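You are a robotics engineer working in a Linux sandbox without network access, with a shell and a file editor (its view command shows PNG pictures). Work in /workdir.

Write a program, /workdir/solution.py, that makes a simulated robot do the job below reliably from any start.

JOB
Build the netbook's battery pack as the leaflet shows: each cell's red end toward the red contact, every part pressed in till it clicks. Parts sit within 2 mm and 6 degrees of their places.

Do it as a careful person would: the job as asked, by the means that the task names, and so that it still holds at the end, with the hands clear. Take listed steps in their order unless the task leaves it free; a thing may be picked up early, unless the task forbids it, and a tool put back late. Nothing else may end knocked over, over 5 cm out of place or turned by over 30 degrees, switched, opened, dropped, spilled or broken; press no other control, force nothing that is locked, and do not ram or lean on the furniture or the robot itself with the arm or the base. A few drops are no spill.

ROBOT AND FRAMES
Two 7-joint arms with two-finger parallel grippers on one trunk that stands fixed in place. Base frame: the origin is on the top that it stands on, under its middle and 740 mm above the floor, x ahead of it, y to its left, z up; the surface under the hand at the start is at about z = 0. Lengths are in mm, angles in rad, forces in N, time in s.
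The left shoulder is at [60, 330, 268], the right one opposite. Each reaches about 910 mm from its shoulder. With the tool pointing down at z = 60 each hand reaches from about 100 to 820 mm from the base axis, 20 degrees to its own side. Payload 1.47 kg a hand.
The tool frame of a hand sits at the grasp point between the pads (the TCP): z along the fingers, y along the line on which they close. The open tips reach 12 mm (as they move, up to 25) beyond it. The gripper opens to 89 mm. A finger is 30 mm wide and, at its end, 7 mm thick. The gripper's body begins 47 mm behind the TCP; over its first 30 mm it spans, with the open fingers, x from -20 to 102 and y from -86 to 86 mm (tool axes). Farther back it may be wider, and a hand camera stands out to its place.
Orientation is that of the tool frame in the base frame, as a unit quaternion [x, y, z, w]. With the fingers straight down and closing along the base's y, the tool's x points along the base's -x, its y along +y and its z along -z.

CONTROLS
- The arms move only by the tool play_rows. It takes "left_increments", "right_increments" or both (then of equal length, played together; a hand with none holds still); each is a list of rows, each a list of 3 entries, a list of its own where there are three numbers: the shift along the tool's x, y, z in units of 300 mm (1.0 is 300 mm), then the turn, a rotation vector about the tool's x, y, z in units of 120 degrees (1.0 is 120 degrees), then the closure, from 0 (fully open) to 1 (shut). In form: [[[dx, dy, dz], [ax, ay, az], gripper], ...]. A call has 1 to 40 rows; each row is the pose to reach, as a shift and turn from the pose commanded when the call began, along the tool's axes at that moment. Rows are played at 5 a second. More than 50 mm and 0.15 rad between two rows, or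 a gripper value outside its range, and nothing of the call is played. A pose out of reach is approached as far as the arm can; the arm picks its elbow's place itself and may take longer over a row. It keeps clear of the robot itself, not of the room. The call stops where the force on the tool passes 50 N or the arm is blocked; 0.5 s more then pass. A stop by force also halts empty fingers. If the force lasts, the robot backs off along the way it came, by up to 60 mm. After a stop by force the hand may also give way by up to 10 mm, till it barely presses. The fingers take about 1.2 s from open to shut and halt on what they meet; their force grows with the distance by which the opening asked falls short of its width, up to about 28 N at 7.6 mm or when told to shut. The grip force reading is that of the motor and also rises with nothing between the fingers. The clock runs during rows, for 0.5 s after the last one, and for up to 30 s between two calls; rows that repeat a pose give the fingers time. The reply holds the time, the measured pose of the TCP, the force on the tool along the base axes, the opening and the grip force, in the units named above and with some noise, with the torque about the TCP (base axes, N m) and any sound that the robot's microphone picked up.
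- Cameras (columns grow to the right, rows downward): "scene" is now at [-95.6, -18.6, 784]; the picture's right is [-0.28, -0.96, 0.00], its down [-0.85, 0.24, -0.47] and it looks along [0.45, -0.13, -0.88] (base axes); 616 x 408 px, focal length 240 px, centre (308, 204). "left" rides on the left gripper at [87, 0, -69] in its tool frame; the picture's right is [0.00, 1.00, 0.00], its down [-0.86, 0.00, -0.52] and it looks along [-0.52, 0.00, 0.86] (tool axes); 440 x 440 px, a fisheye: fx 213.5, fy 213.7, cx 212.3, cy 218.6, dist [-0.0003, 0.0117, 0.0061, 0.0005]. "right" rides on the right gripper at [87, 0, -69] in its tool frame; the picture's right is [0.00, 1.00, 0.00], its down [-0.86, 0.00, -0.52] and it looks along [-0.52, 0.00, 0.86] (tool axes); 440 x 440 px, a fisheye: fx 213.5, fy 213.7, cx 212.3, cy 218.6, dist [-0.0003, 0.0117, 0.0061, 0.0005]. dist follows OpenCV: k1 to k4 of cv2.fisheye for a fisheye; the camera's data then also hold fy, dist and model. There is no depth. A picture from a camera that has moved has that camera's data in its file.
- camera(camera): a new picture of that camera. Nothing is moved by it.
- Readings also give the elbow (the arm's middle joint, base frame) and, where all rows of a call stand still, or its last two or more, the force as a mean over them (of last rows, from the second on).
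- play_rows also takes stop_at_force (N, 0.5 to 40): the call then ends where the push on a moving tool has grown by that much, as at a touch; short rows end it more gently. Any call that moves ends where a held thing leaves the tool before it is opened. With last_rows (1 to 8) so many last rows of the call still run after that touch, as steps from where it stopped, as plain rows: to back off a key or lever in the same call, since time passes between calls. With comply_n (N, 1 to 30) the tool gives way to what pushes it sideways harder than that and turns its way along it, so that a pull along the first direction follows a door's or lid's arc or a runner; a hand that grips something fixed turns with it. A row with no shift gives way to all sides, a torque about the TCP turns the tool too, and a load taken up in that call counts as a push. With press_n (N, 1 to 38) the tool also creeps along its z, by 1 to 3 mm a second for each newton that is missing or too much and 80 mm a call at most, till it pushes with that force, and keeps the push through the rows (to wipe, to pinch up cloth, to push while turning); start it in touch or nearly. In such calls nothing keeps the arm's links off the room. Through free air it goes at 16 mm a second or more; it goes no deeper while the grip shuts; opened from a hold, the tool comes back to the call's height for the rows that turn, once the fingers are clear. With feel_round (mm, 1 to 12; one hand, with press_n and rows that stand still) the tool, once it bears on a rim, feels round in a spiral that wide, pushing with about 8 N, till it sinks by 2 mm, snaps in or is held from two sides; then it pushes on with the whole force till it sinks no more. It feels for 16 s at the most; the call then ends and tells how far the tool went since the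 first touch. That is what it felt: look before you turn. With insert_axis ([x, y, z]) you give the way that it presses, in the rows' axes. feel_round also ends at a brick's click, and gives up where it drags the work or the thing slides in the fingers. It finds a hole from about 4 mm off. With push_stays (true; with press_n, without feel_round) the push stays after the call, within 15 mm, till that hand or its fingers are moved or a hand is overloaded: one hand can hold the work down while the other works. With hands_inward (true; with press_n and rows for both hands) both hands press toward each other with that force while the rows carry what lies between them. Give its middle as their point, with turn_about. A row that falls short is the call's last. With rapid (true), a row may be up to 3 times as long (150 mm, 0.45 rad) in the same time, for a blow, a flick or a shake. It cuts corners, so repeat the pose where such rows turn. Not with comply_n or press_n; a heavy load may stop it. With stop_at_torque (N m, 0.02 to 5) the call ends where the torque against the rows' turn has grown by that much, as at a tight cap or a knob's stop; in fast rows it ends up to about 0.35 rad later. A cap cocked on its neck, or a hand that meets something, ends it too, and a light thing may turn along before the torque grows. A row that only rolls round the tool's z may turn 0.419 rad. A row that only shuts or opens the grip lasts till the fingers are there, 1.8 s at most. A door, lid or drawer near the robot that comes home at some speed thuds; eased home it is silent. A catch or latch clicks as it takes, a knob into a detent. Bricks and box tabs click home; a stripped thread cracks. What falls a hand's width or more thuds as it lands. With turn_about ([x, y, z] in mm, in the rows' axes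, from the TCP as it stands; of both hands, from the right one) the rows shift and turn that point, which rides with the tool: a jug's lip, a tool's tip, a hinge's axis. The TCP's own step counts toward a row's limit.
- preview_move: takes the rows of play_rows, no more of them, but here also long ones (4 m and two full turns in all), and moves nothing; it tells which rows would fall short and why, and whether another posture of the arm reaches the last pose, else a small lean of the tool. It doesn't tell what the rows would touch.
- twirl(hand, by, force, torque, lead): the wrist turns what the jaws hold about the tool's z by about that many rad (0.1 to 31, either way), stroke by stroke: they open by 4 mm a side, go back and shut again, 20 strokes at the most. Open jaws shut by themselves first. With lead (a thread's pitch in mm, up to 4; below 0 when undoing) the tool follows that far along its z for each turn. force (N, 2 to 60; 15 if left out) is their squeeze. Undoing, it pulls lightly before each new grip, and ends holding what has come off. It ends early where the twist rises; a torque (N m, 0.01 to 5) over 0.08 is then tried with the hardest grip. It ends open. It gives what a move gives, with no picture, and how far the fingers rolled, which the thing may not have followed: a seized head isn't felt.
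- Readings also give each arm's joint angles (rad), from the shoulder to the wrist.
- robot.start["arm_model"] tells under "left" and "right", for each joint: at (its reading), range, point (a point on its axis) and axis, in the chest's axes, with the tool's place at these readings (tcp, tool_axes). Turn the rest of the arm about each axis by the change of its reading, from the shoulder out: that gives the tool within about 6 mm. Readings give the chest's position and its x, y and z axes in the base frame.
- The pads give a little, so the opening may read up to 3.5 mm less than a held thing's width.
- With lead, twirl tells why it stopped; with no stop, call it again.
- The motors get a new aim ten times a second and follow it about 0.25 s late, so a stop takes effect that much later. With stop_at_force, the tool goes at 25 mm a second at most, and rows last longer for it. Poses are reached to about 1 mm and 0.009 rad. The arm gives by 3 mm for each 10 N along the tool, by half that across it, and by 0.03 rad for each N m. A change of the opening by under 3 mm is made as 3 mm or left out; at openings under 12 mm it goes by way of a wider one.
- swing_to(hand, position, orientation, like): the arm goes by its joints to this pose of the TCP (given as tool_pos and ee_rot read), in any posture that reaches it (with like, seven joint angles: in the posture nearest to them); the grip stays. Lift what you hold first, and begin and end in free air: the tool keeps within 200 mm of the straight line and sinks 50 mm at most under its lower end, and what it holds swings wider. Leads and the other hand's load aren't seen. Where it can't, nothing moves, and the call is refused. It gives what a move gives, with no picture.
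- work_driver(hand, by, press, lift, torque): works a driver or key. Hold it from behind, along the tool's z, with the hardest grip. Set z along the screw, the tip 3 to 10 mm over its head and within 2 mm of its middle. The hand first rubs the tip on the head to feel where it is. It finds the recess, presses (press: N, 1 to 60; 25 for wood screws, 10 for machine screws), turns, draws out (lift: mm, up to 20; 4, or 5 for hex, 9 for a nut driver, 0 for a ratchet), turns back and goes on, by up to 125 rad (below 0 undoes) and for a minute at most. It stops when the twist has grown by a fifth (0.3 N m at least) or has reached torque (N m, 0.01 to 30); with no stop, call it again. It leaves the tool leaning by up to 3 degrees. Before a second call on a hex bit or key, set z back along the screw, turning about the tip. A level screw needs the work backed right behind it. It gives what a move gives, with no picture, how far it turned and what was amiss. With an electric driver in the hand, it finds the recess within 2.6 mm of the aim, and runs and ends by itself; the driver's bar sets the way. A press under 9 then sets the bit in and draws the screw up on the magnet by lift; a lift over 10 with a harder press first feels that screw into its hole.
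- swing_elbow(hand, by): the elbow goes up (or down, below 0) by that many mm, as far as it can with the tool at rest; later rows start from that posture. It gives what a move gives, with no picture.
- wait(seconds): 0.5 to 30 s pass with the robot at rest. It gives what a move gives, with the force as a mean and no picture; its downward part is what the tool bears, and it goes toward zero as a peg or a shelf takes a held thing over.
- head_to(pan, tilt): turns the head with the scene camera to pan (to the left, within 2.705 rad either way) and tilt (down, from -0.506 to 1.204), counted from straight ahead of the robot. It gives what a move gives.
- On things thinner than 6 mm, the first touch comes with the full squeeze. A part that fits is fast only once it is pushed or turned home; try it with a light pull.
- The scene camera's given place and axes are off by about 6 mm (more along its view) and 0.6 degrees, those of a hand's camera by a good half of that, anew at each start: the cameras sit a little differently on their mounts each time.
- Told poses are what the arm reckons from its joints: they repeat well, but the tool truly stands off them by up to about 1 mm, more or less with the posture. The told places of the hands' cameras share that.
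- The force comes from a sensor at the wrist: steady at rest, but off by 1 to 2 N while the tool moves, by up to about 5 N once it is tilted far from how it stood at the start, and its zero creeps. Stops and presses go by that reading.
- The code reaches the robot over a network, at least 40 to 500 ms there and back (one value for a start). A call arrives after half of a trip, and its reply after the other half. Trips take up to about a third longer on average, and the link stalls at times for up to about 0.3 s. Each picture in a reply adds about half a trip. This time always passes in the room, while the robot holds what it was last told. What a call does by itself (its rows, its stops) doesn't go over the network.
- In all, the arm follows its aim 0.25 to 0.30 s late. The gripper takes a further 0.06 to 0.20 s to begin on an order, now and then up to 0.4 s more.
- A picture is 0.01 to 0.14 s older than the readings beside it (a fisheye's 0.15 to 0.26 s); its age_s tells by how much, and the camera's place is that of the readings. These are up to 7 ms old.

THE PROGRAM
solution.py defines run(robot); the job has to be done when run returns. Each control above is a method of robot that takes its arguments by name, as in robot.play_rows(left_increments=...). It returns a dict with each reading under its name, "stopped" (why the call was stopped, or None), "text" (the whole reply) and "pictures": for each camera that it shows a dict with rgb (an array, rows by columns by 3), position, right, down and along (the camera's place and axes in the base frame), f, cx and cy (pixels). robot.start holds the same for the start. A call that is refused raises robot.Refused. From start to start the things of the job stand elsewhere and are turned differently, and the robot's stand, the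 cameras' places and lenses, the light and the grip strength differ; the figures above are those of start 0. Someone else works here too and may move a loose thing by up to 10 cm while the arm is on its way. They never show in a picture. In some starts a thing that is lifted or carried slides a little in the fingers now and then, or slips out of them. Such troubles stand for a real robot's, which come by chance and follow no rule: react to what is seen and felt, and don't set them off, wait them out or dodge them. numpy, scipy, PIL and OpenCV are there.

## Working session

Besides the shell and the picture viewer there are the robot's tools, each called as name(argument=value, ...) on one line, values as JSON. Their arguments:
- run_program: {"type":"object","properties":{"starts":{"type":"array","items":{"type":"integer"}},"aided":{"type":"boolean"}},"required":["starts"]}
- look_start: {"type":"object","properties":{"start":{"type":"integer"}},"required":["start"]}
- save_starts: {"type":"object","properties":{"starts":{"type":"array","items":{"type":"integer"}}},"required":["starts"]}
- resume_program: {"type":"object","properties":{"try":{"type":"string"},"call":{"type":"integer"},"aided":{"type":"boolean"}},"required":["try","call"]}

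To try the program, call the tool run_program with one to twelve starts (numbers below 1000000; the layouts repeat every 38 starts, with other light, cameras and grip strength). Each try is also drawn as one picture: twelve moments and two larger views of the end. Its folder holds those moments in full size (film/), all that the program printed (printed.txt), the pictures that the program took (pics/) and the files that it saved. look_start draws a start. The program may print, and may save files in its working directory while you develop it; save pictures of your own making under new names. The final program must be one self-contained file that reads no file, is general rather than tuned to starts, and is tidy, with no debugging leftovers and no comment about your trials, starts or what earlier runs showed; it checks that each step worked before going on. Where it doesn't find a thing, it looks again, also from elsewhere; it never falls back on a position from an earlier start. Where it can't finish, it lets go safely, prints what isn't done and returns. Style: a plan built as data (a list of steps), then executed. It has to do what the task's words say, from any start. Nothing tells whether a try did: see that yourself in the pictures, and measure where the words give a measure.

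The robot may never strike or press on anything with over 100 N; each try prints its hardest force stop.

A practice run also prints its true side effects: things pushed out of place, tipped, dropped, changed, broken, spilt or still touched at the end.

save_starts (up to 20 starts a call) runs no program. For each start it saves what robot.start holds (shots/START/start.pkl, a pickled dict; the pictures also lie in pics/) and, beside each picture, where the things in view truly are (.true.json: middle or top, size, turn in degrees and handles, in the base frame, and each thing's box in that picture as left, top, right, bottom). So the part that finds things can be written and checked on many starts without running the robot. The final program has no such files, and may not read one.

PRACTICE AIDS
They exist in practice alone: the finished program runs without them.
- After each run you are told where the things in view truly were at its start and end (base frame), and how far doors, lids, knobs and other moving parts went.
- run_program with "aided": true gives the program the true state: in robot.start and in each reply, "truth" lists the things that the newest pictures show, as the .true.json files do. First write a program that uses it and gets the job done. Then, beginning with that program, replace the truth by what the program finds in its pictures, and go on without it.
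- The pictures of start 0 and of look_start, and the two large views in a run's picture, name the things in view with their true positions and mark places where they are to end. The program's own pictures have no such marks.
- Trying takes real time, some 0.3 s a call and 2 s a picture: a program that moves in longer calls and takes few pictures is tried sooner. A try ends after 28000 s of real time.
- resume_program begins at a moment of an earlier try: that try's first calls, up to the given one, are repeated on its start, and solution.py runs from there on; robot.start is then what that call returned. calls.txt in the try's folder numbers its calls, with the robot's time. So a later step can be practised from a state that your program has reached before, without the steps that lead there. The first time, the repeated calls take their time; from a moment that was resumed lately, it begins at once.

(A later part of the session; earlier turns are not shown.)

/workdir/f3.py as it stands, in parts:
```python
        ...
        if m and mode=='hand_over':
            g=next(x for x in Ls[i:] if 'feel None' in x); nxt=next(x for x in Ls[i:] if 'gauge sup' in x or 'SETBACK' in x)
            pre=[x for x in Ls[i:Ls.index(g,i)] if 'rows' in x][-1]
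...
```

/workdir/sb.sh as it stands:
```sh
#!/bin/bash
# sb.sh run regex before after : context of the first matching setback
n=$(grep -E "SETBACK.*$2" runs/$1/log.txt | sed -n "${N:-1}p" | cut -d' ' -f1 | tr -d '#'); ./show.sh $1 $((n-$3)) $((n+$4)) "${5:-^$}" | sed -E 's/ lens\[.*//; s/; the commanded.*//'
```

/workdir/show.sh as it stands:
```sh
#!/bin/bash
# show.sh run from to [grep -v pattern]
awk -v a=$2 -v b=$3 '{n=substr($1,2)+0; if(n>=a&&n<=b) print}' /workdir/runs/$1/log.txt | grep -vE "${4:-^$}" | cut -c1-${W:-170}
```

```bash
cd /workdir; n=$(grep -m1 "passed" runs/042_start180/log.txt | cut -d' ' -f1 | tr -d '#'); W=165 ./show.sh 042_start180 $((n-3)) $((n+2)) | sed -E 's/ lens\[.*//'; echo; W=150 ./sb.sh 042_start179 "did not click" 22 0 "swing|park" | sed -E 's/ a\[[^]]*\]//; s/feel None//'
```

```text
#285 477s    rows r n1 d[-0.2, 0.5, 1.5] a[0.3, -0.1, -0.3] feel None -> [336.2, -146.5, 58.0] F[-2.0, 1.1, 7.1] w0.0 
#286 478s    rows r n1 d[-0.9, 0.2, 1.5] a[-0.3, -0.1, -0.3] feel None -> [336.2, -146.9, 57.9] F[-1.6, 1.2, 9.0] w0.0 
#287 479s    rows r n1 d[-0.9, -0.3, 1.5] a[0.1, -0.2, 0.4] feel None -> [336.1, -145.1, 57.7] F[-0.3, 1.4, 10.0] w0.0 
#288 480s    rows r n1 d[-0.6, 1.5, 1.5] a[-0.2, -0.0, -0.2] feel None -> [335.6, -145.6, 57.5] F[-0.7, -0.4, 2.5] w0.0 stopped in row 1 (right hand): the force on t
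#289 482s    rows r n4 d[2.2, -2.4, -42.5] a[-0.0, -0.0, -0.0] feel None -> [337.4, -143.3, 99.4] F[0.3, -0.1, 0.1] w0.0 
#289 482s ===== left link cpu 183
#289 482s locate left 
#290 490s    swing r [324.0, -330.0, 423.0] q[0.0, -0.6, 0.0, 2.0, 0.0, 1.8, 0.0] dq0.00 w0.0 

#734 1187s   gauge sup [0.25, 0.55] moved [-3.6, -0.6, 3.9, 0.0, 6.4, 0.4] err[0.5, 3.7, 3.0] true yaw-90.0 tilt4 body[0.0, -0.0, -0.0, 0.0, 0.0, -0.0
#734 1187s   orient kept 0.95
#735 1188s    rows l n2 d[1.8, 0.5, 9.7] feel 6 -> [324.3, -119.0, 64.8] F[1.3, 0.2, 1.1] w18.5 
#736 1189s    rows l n1 d[-0.3, -0.2, 0.2] feel 6 -> [324.3, -119.1, 64.3] F[1.4, -0.2, 0.7] w18.5 
#737 1190s    rows l n2 d[-0.9, -0.3, 4.2] feel 7 -> [324.7, -118.5, 61.3] F[0.2, 0.9, 4.1] w18.5 
#738 1191s    rows l n1 d[0.0, 0.0, 0.0]  -> [324.9, -118.9, 59.9] F[1.9, 0.2, 1.6] w24.0 
#738 1191s press left 
#739 1192s    rows l n2 d[0.9, -0.1, -8.7]  -> [324.6, -118.5, 69.0] F[1.5, 0.5, 1.1] w24.0 
#740 1194s    rows l n1 d[0.0, 0.0, -0.0]  -> [324.8, -118.8, 70.1] F[1.4, 1.2, 3.9] w0.0 
#740 1194s push left 
#741 1195s    rows l n2 d[-2.3, -0.2, 6.2] feel 6 -> [325.1, -119.6, 70.7] F[1.8, 0.3, 1.7] w0.0 stopped in row 2 (left hand): the 
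#742 1196s    rows l n1 d[-1.4, 0.1, 3.4] feel 6 -> [325.0, -118.5, 70.5] F[1.5, 0.5, 2.3] w0.0 stopped in row 1 (left hand): the f
#743 1197s    rows l n1 d[-0.8, -0.0, 3.4] feel 6 -> [325.6, -118.7, 70.6] F[0.8, 0.4, 5.8] w0.0 
#744 1198s    rows l n6 d[-2.1, 0.6, 15.4] feel 3 -> [325.4, -118.4, 70.8] F[1.5, -0.2, 1.8] w0.0 stopped in row 2 (left hand): the
#745 1199s    rows l n1 d[-1.1, 0.3, 1.5]  -> [325.4, -117.9, 70.5] F[1.5, -0.1, 4.4] w0.0 
#746 1199s    rows l n1 d[-0.6, 0.3, 1.5]  -> [325.3, -117.8, 70.4] F[1.5, 0.4, 6.3] w0.0 
#747 1200s    rows l n1 d[-0.6, 0.2, 1.5]  -> [325.5, -117.7, 70.3] F[1.6, 1.1, 8.3] w0.0 
#748 1201s    rows l n1 d[-0.6, 0.4, 1.5]  -> [325.2, -117.6, 70.2] F[1.7, 1.3, 11.3] w0.0 
#749 1202s    rows l n1 d[-0.5, 0.1, 1.5]  -> [325.3, -117.6, 70.1] F[0.9, 2.0, 13.1] w0.0 
#750 1203s    rows l n1 d[-0.7, 0.3, 1.5]  -> [325.6, -117.7, 70.2] F[0.8, 1.2, 14.0] w0.0 
#751 1204s    rows l n1 d[-0.6, 0.6, 1.5]  -> [325.3, -117.7, 70.1] F[1.0, 1.0, 16.6] w0.0 
#752 1204s    rows l n1 d[-0.6, 0.3, 1.5]  -> [325.4, -117.6, 70.1] F[1.0, 1.7, 18.2] w0.0 
#753 1205s    rows l n1 d[-0.6, 0.4, 1.5]  -> [325.4, -117.5, 70.0] F[1.0, 1.3, 21.1] w0.0 
#754 1207s    rows l n5 d[6.1, -3.0, -48.5]  -> [325.2, -119.7, 106.0] F[1.0, -0.2, 1.2] w0.0 
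#754 1207s SETBACK press the cell did not click
#754 1207s back_off 
#754 1207s ===== right front cell cpu 329
#754 1207s locate right 
```

```bash
cd /workdir && for s in 178 179; do ./sb.sh 042_start$s "no room" 16 0 "swing|park|rows|cpu|back_off|find|sag|present" | cut -c1-140; done
```

```text
#199 333s   pick sup [0.67, 0.6, 0.72] moved [0.0, 0.2, 0.2, 0.1, -0.0, -0.0] err[-0.3, -0.2, 0.2] true yaw-3.0 tilt90
#199 333s close_on left w41.0 gap5 cost2.4 tool [0.0, 22.0, -6.0] x[0.0, 0.0, -1.0] z[0.0, -1.0, 0.0]
#203 339s hand_over left 
#211 349s   gauge sup [0.25, 0.24] moved [-0.0, 2.5, -2.8, -27.8, -0.4, -0.1] err[-0.1, 3.1, -0.0] true yaw90.0 tilt45
#211 349s SETBACK hand_over the black contact leaves the other hand no room
#211 349s lay_down left 
#185 317s   pick sup [0.68, 0.43, 0.68] moved [0.1, 0.1, 0.3, 0.3, -0.1, -0.0] err[0.0, -0.4, 0.3] true yaw-70.0 tilt90
#185 317s close_on left w41.0 gap5 cost3.0 tool [0.0, 22.0, -3.0] x[0.0, 0.0, -1.0] z[0.0, -1.0, 0.0]
#190 325s hand_over left 
#198 336s   gauge sup [0.19, 0.25] moved [0.1, 1.7, -0.7, -23.7, 0.3, -0.2] err[-0.4, 1.3, 0.7] true yaw91.0 tilt45
#198 336s   gauge sup [0.21, 0.28] moved [0.1, 0.8, 0.0, -25.6, 0.3, -0.1] err[-0.4, 0.2, 0.5] true yaw91.0 tilt45
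#198 336s SETBACK hand_over the black contact leaves the other hand no room
#198 336s lay_down left 
```

```bash
cd /workdir; ls; wc -l src/*
```

```text
__pycache__
build.sh
c1.py
c10.py
c11.py
c12.py
c13.py
c2.py
c3.py
c4.py
c5.py
c6.py
c7.py
c8.py
c9.py
cal0.pkl
cal1.pkl
calib0.py
calib1.py
d1.py
data.py
dev.py
devrun.py
e1.py
e2.py
e3.py
ed.py
f1.py
f2.py
f3.py
f4.py
fake.py
fit0.py
g1.py
g2.py
g3.py
g4.py
g5.py
i1.py
i2.py
i3.py
l1.py
l2.py
l3.py
lg.py
lib0.py
mos.py
o1.py
o2.py
o3.py
o4.py
o5.py
o6.py
o7.py
o8.py
o9.py
off.py
pack.py
pack_v1.py
pics
rp.py
runs
s1.py
s10.py
s11.py
s12.py
s2.py
s3.py
s4.py
s5.py
s6.py
s7.py
s8.py
s9.py
sb.sh
shots
show.sh
show0.py
solution.py
src
src_v026
src_v031
src_v039
st1.py
st2.py
start0
summ.py
t1.py
t2.py
t3.py
tp.py
tr.py
vd.py
vis0.py
wrap_plain.py
wrap_resume.py
  130 src/10_geometry.py
  143 src/20_things.py
  378 src/30_vision.py
  152 src/40_arm.py
  124 src/45_grips.py
  187 src/50_rig.py
  378 src/60_skills.py
   96 src/70_plan.py
 1588 total
```

```bash
cd /workdir; cat src/60_skills.py
```

```text
# ---------------------------------------------------------------------------- handling parts

UNSEEN = Kind('whatever lies about', (600, 1000, 80), 0, None, {})
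HOVER = 28.     # how far above its seat a part is measured
FIRM = 40.      # the hardest push on a part, in N


class Builder(Rig):
    """What the robot can do with the parts."""

    setbacks = 0        # with the part in question
    failed_grips = ()   # the tool's poses at which the fingers got no hold

    def whim(self, count):
        """Costs that grow with the setbacks and vary by chance, so that what has failed is not simply done again."""
        return self.dice.normal(size=count) * np.clip(self.setbacks - 1, 0, 6) / 2

    def find_bench(self):
        """Looks for the work board with the head's camera; tells whether it is found."""
        picture = self.robot.start['pictures']['scene']
        for pan in (0, 0.5, -0.5, None):
            board = find_board(picture)
            if board is not None:
                self.bench.board, self.bench.shell = board, board @ NEST_MIDDLE
                self.bench.leaflet = board @ pose((165, 0, 0)) @ np.diag([1, 1.4, 1, 1])     # it may stand to either side
                return True
            if pan is not None:
                self.call('head_to', pan=pan, tilt=1.1)
                picture = self.call('camera', camera='scene')['pictures']['scene']
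        return False

    def take_stock(self, kinds):
        """Looks over the whole bench for the loose parts, which are of these kinds, and measures the fixtures."""
        bench, shots = self.bench, []
        seated, last = [thing for thing in bench.things if thing.seated], {kind: bench.loose(kind) for kind in kinds}
        bench.things = [*seated, Thing(UNSEEN, bench.board)]
        for arm in self.arms[::-1]:
            self.park(arm)
        for arm in self.arms:
            shots += self.survey(arm, self.whim(3) * (1, 1, 0)) + ([] if seated else self.circle(arm))
            self.park(arm)
        if not seated:
            board, sure = calibrate(shots, bench.board)
            if sure < 0.35:
                raise Setback('the shell is not to be seen in its nest')
            bench.board, bench.shell, bench.leaflet = board, board @ NEST_MIDDLE, find_leaflet(shots, board)
        bench.things = seated
        for kind in (LID, CELL, CONNECTOR, LINK, RED, BLACK, CIRCUIT):
            if kind in kinds:
                found = find(kind, shots, bench, bench.region(place(bench.board), 520), bench.things, kinds.count(kind),
                             [thing.pose for thing in last[kind]])
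                bench.things += [thing for _, thing in found]

    def locate(self, arm, thing, seats):
        """Looks at a loose part from close by and from two or more sides, following it if it has been moved."""
        bench, kind = self.bench, thing.kind
        self.park(self.other(arm), RAISED if arm.sign * thing.pose[1, 3] < -120 else PARKED)
        for _ in range(3):
            shots, found, spot, slant = [], [], place(thing.pose), self.whim(3)

            def liking(way):
                return (12 * abs(way[:, 2] - 0.87) + 4 * kind.thin * ramp(abs(way @ thing.pose[:3, 1]), 0.5, 0) + way @ slant
                        + sum(8 * ramp(way @ unit(place(s.camera) - spot), 0.6, 1) for s in shots))

            while len(shots) < 4 and not (found and found[0][0] > 0.42):
                shots.append(self.look(arm, corners(thing.box), liking, bench.boxes([thing]),
                                       (190, 230) if kind is LID else (135, 160, 200)))
                if len(shots) > 1:
                    found = find(kind, shots, bench, bench.region(spot, 120), [t for t in bench.things if t is not thing],
                                 starts=[thing.pose], seats=[seat for seat in seats if norm(place(seat) - spot) < 70])
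            if not found:
                break
            at = found[0][1].pose
            thing.pose = at if kind.mark or at[:3, 2] @ thing.pose[:3, 2] > 0 else at @ spin(Y, 180)
            if norm(place(at) - spot) < 20:
                return shots
        bench.things.remove(thing)
        raise Setback(f'the {kind.name} is no longer where it was')

    def find_top(self, arm, thing):
        """Tries to tell a contact's top from its foot, as upside down it does not click; it has to lie flat on the mat."""
        bench, sags = self.bench, []
        if abs(thing.pose[2, 1]) < 0.99 or abs(thing.pose[2, 3] - BOARD_TOP - 2.5) > 2:
            return False
        for lean in (0, 0.2, -0.2):
            shot = self.look(arm, corners(thing.box), lambda way: abs(way @ thing.pose[:3, ::2] - (lean, 0)) @ (8, 30),
                             bench.boxes([thing]), (95, 110, 125, 150))
            guess = thing.kind.guess(thing.pose, (1, 0.1, 1, 0.1, 1, 0.1))
            adjust([guess], [shot], bench.clutter([thing]), (2, 1))
            sags.append(sag(guess.pose, shot))
            if abs(sum(sags)) > 0.16:
                thing.pose = thing.pose @ spin(Y, 180 * (sum(sags) < 0))
                return True
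        return False

    def close_on(self, arm, thing, grip, at):
        """Slides the open fingers round the part, which is `at` that pose, and shuts them."""
        target = at @ grip.tool
        arm.settle(target @ pose(-(thing.kind.depth + 8) * Z))
        arm.slide(target, step=5, stop_at_force=4)
        short = place(inv(arm.pose) @ target)[2]
        if short < 2:
            arm.grip(0)
            if abs(arm.width + 1 - grip.width) < 3:
                arm.load, arm.held = thing, inv(arm.pose) @ at
                arm.held[1, 3] = 0
                return
            arm.grip(grip.width + 2 * grip.gap)
        self.failed_grips += (target,)
        arm.withdraw(35)
        raise Setback('the fingers ' + ('missed' if short < 2 else 'met something beside') + f' the {thing.kind.name}')

    def handier(self, thing):
        """The arms in the order of the ease with which they get at a loose part."""
        ways = ways_to_pick(thing, self.bench)
        targets = thing.pose @ np.reshape([way.tool for way in ways], (-1, 4, 4))
        costs = np.array([2 * way.cost for way in ways])

        def effort(arm):
            obstacles = np.concatenate([self.bench.boxes(), self.other(arm).boxes()[:1]])
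            best = next(self.openings(arm, targets, costs, 40, obstacles), [99])[0]
            return best + norm(place(thing.pose) - arm.shoulder) / 40

        return sorted(self.arms, key=effort)

    def sits(self, thing, step):
        """Whether a loose part is in the step's place, the right way round, and only has to be pressed."""
        ways = inv(self.bench.shell @ step.seat) @ thing.pose @ thing.kind.turns
        return (thing.kind is step.kind and (abs(place(ways[0])) < (4, 3.5, 5)).all()
                and np.einsum('nii->n', ways[:, :3, :3]).max() > 2.93)

    def choose(self, steps):
        """The loose part to deal with next: one that has gone astray, or else the one that is easiest to get at."""
        bench, kind = self.bench, steps[0].kind

        def rank(thing):
            return (not self.sits(thing, steps[0]), any(self.sits(thing, step) for step in steps),
                    not thing.doubtful, clearance(thing.box[None], bench.shell @ TRAY) > 1,
                    min([way.cost for way in ways_to_pick(thing, bench)], default=np.inf))

        if not bench.loose(kind):
            raise Setback(f'no {kind.name} is to be seen')
        return min(bench.loose(kind), key=rank)

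    def pick(self, arm, thing, shots):
        """Picks up a loose part, which these pictures show."""
        bench, kind, cover = self.bench, thing.kind, self.bench.clutter([thing])
        if kind.mark:
            thing.doubtful = kind is CIRCUIT and orient(kind, thing.pose, shots, cover)[1] < SURE
        else:
            thing.doubtful = not self.find_top(arm, thing)
        ways = ways_to_pick(thing, bench)
        if not ways:
            raise Setback(f'there is no room for the fingers at the {kind.name}')
        targets = thing.pose @ [way.tool for way in ways]
        costs = np.array([way.cost for way in ways]) + self.whim(len(ways))
        for failed in self.failed_grips:
            costs += 2.5 * (norm(place(targets - failed), axis=1) < 2) * (targets[:, :3, 2] @ failed[:3, 2] > 0.99)
        arm.grip(ways[costs.argmin()].width + 10)
        grip = ways[self.approach(arm, targets, 2 * costs, 40)]
        if abs(arm.asked - grip.width - 2 * grip.gap) > 1:
            arm.grip(grip.width + 2 * grip.gap)
        last, guess = self.shoot(arm), kind.guess(thing.pose, (0.7,) * 6)
        adjust([guess], [*shots, last], cover, (2, 1, 1), [shot.wobble for shot in shots])
        in_view = last.sees(corners(thing.box), [*cover, bench.board @ pose(-3 * Z) @ BOARD]).mean() > 0.3
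        if in_view and support(guess, [last], cover) < min(0.2, support(guess, shots, cover) - 0.4):
            raise Setback(f'the {kind.name} has been moved')
        rise = guess.pose[2, 3] - bench.ground(place(guess.pose)) - kind.size[1] / 2
        lies_flat = kind.thin and abs(guess.pose[2, 1]) > 0.99 and 0 < rise < 2.5     # and cannot be as high as it seems
        self.close_on(arm, thing, grip, pose(-rise * lies_flat * Z) @ guess.pose)
        bench.things.remove(thing)
        self.clicks = 0
        arm.slide(pose(45 * Z) @ arm.pose, step=8)

    def nudge(self, arm, thing):
        """Pushes a loose part aside with the shut fingers, to where they have more room to grip it."""
        pushes = list(ways_to_push(thing, self.bench))
        if not pushes:
            raise Setback(f'the fingers cannot get at the {thing.kind.name}')
        starts, shifts, costs = (np.array(column) for column in zip(*pushes))
        arm.grip(0)
        best = self.approach(arm, starts, costs + self.whim(len(costs)), 40)
        arm.settle(pose(20 * Z) @ starts[best])
        arm.slide(starts[best], step=5, stop_at_force=4)
        arm.slide(pose(shifts[best]) @ arm.pose, step=4, stop_at_force=6)
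        thing.pose = pose(place(arm.pose - starts[best]) * (0.8, 0.8, 0)) @ thing.pose
        arm.slide(pose(40 * Z - shifts[best] / 4) @ arm.pose, step=8)

    def gauge(self, arm, shots, play, bodies=()):
        """Measures how the part sits in the hand; the fingers fix it to within `play` between them."""
        kind, cover = arm.load.kind, self.bench.clutter()
        closing = abs(arm.held[1, :3]) > 0.7
        for free in (4, 0.8):       # unless it has clearly slid, it is very nearly where it was taken
            slack = np.r_[np.where(closing, play, free), np.where(closing, 8, 1)]
            slack[3] *= 0.1 if kind is CELL else 1
            guess = kind.guess(arm.pose @ arm.held, slack)
            adjust([guess], shots, cover, (8, 5, 3))
            adjust([guess, *bodies], shots, cover, (2, 1.5, 1, 1), [shot.wobble for shot in shots])
            if norm(place(guess.pose - guess.prior)) > 3.5:
                break
        if support(guess, shots, cover) > 0.2:
            arm.held = inv(arm.pose) @ guess.pose
        part = arm.pose @ arm.held
        turned, sure = orient(kind, part, shots, ())
        if turned is not part and sure > SURE:
            arm.held = inv(arm.pose) @ turned
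            raise Setback(f'the {kind.name} has to be turned round')

    def present(self, giver):
        """Holds the part out in such a way that the other hand can take it."""
        taker, bench, ours = self.other(giver), self.bench, inv(giver.held)
        theirs = min(takeovers(giver.load.kind, giver.grasp()), key=lambda grip: grip.cost).tool
        level = frame(-Z, -giver.sign * Y) @ inv(frame((ours + theirs)[:3, 2] + 0.3 * Y * ours[1, 2] + 0.01 * Y,
                                                       (ours - theirs)[:3, 2]))
        places = carry(bench.board, dots((-90, -10, 60), (-190, 0, 190), (80, 130, 190)))
        parts = np.array([pose(at) @ spin(Z, yaw) @ level for at in places for yaw in range(-90, 91, 30)])
        takings = parts[:, None] @ [theirs, theirs @ spin(Z, 180)]
        costs = (place(parts)[:, 2] / 100 + (abs(place(inv(bench.shell) @ parts))[:, :2] < (60, 150)).all(1)
                 + norm(place(parts - giver.pose), axis=1) / 120 + 2 * self.whim(len(parts))
                 + taker.postures(takings.reshape(-1, 4, 4))[1].reshape(len(parts), -1).min(1))
        obstacles = self.obstacles(giver)
        for _, index, joints in self.reachable(giver, parts @ ours, costs, giver.hand(), obstacles, 20):
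            around = np.array([*bench.boxes(), *giver.body(joints, giver.hand()), STRAYS])
            ways = self.openings(taker, takings[index], np.zeros(2), 30, around)
            if (any(self.room(taker, way, PALM, around) > 15 and self.route(taker, way, around) for _, _, way in ways)
                    and self.travel(giver, joints, parts[index] @ ours, obstacles)):
                return
        raise Setback('the hands find no place to meet')

    def inspect(self, arm):
        """Shows the protection board's free face to the other hand's camera, to see at which end its plug is."""
        watcher, thing = self.other(arm), arm.load
        self.park(watcher)
        turns = spin(Z, range(-30, 31, 30))[:, None] @ frame(X, (0, -arm.sign, -0.3)) @ spin(Z, range(0, 360, 90))
        places = carry(self.bench.board, dots((-90, -10), (-100, 0, 100), (130, 170)))
        targets = (pose(places)[:, None] @ turns.reshape(-1, 4, 4)).reshape(-1, 4, 4)
        if not self.go(arm, targets, self.whim(len(targets))):
            raise Setback(f'the {arm.side} hand finds no place to show the {thing.kind.name}')
        part = arm.pose @ arm.held
        face = part[:3, 1] * np.sign(arm.held[2, 1])
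        shot = self.look(watcher, corners(part @ thing.kind.box), lambda way: -12 * way @ face,
                         np.concatenate([self.bench.boxes(), arm.boxes()[:-1]]), (135, 160, 200))
        part, sure = orient(thing.kind, part, [shot], ())
        if sure < SURE:
            raise Setback(f'the plug of the {thing.kind.name} is not to be seen')
        arm.held, thing.doubtful = inv(arm.pose) @ part, False

    def hand_over(self, giver):
        """Lets the other hand take the part by its upper edge."""
        taker, thing = self.other(giver), giver.load
        self.park(taker)
        taker.grip(35)
        self.present(giver)
        ways = takeovers(thing.kind, giver.grasp())
        targets = giver.pose @ giver.held @ [way.tool for way in ways]
        self.approach(taker, targets, np.array([2 * way.cost for way in ways]), 30)
        shots = [self.shoot(giver), self.shoot(taker)]
        shots[1].wobble.slack = (1.2, 1.2, 1.2, 0.2, 0.2, 0.2)      # the arms agree less well in such postures
        self.gauge(giver, shots, 0.3)
        part = giver.pose @ giver.held
        grip = min(takeovers(thing.kind, giver.grasp()),
                   key=lambda way: way.cost + 9 * norm(offset(taker.pose, part @ way.tool)[3:]))
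        taker.grip(grip.width + 2 * grip.gap)
        self.close_on(taker, thing, grip, part)
        giver.release(5)
        giver.withdraw(40)

    def lay_down(self, arm):
        """Puts the part down on a free spot of the work board, and lets go of it."""
        bench, kind, ours = self.bench, arm.load.kind, inv(arm.held)
        self.park(self.other(arm))
        rest = resting_pose(kind, arm.grasp())
        parts = np.array([bench.board @ pose(spot) @ spin(Z, yaw) @ rest for yaw in range(0, 360, 45)
                          for spot in dots(range(-110, 111, 20), range(-340, 341, 20), [BOARD_TOP])])
        room = clearance((parts @ kind.box)[:, None], bench.clutter(), 45)
        room = np.minimum(room, 4 * clearance(parts[:, None] @ ours @ gripper(arm.width + 10), bench.boxes()[2:]))
        reach = norm(place(parts)[:, :2] - arm.shoulder[:2], axis=1)
        costs = np.where(room > 5, (45 - room) / 3 + abs(reach - 380) / 15 + self.whim(len(room)), np.inf)
        part = parts[self.approach(arm, parts @ ours, costs, 45)]
        arm.slide(pose(-2 * Z) @ part @ ours, step=5, stop_at_force=3)
        thing = arm.release(4)
        thing.pose, thing.doubtful = part, True
        bench.things.append(thing)
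        arm.withdraw(45)

    def can_seat(self, arm, step):
        """Whether the part is held from above and by its faces, and the fingers let it go deep enough."""
        seat = self.bench.shell @ step.seat
        targets, lifts = self.placings(arm, seat)
        return targets[0, 2, 2] < -0.94 and abs(targets[0, :3, 1] @ seat[:3, 1]) > 0.9 and lifts.min() <= step.drop

    def can_pass(self, arm):
        with suppress(Setback):
            return arm.load.kind.thin and takeovers(arm.load.kind, arm.grasp())

    def back_off(self):
        """Lifts the hands that are down among the parts."""
        for arm in self.arms:
            if arm.pose[2, 3] < 75:
                arm.slide(pose(30 * Z) @ arm.pose, step=8, stop_at_force=8)

    def placings(self, arm, seat):
        """The tool's poses that put the held part into its seat, and how far above each the fingers are stopped."""
        targets = seat @ arm.load.kind.turns @ inv(arm.held)
        targets = targets[targets[:, 2, 2] < targets[:, 2, 2].min() + 0.01]
        lifts = np.arange(0, HOVER, 0.5)
        fingers = pose(np.outer(lifts, Z))[:, None, None] @ targets[:, None] @ gripper(arm.load.kind.size[1] + 3)[:4]
        return targets, lifts[(clearance(fingers, self.bench.clutter(), 1) > 0.2).argmax(0)]

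    def insert(self, arm, step):
        """Lowers the part into its place in the shell, while the other hand's camera watches, and lets go of it."""
        bench, watcher, kind = self.bench, self.other(arm), step.kind
        self.park(watcher)
        seat = bench.shell @ step.seat
        targets, lifts = self.placings(arm, seat)
        self.approach(arm, targets, lifts, HOVER)
        lower = arm.boxes()[5:]
        points = corners(arm.pose @ arm.held @ kind.box)
        side = seat[:3, 1] * (1, 1, 0)
        view = self.look(watcher, points, lambda way: 12 * abs(way[:, 2] - 0.62) + 12 * (0.8 - (
            way @ side if kind is CIRCUIT else abs(way @ side))), np.concatenate([bench.boxes(), arm.boxes()[:-1]]),
                         (200, 240) if kind is LID else (135, 160, 200), pose(-HOVER * Z) @ lower)
        for _ in range(3):
            shell = Guess(bench.shell, (0.3, 0.3, 0.01, 0.01, 0.01, 0.1), {'grey': tops([*TRAY, *inv(NEST_MIDDLE) @ NEST])})
            self.gauge(arm, [self.shoot(arm), view], 0.7, [shell])
            seat = shell.pose @ step.seat
            targets, lifts = self.placings(arm, seat)
            best = (inv(arm.pose) @ targets)[:, 0, 0].argmax()
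            target, lift = targets[best], lifts[best]
            deep = target[2, 3] + max(lift, 1) + 2
            arm.settle(pose((HOVER - 6) * Z) @ target)
            arm.settle(pose(step.entry * Z) @ target)
            arm.slide(pose((lift - 0.5) * Z) @ target, step=3, stop_at_force=7)
            if arm.pose[2, 3] > deep:
                arm.slide(arm.pose, press_n=5, feel_round=3.5)
            if arm.pose[2, 3] < deep:
                thing = arm.release(3)
                thing.pose = seat
                bench.things.append(thing)
                return thing
            arm.slide(pose((HOVER + place(target - arm.pose)[2]) * Z) @ arm.pose, step=8)
            view = self.shoot(watcher)
        raise Setback(f'the {kind.name} does not go into its place')

    def push(self, arm, target):
        """Pushes down on the target, harder and harder till there is a click; gives how far beyond it the tool got."""
        arm.settle(pose(7 * Z) @ target)
        free, strain = arm.force, np.zeros(3)
        arm.slide(pose(-1.5 * Z) @ target, step=3, stop_at_force=3)
        for _ in range(30):
            left, load = place(target - arm.pose), arm.force - free
            if self.clicks or left[2] > 3 or load[2] > (FIRM if left[2] > -3.5 else FIRM / 3):
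                break
            further = np.r_[left[:2] + load[:2] / 6, -1.5]
            strain += further
            arm.slide(pose(place(arm.pose - target) + further) @ target)
        arm.slide(pose(35 * Z - strain) @ arm.pose, step=12)
        return left[2]

    def press(self, arm, thing, step, again=False):
        """Presses a part home with the shut finger tips. One that is pressed `again` may have clicked before."""
        kind, seat = thing.kind, thing.pose
        spot = carry(seat, np.array([*step.push, kind.size[2] / 2]))
        targets = frame(np.outer((1, -1), seat[:3, 0]), -Z, spot + tip(0) * Z)
        if again:
            self.approach(arm, targets, np.zeros(2), 30)
        target = targets[(inv(arm.pose) @ targets)[:, 0, 0].argmax()]
        arm.slide(pose((place(target - arm.pose)[2] + 12) * Z) @ arm.pose, step=5)
        if self.clicks:
            arm.withdraw(25)
        else:
            arm.grip(0)
            home = -1.5 < self.push(arm, target) < 3
            if not (self.clicks or home and again and kind.mark):
                if home and not kind.mark:
                    thing.pose = seat @ spin(Y, 180)      # a contact that is home without a click is upside down
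                raise Setback(f'the {kind.name} did not click')
        thing.seated, self.clicks, self.setbacks = True, 0, 0
```

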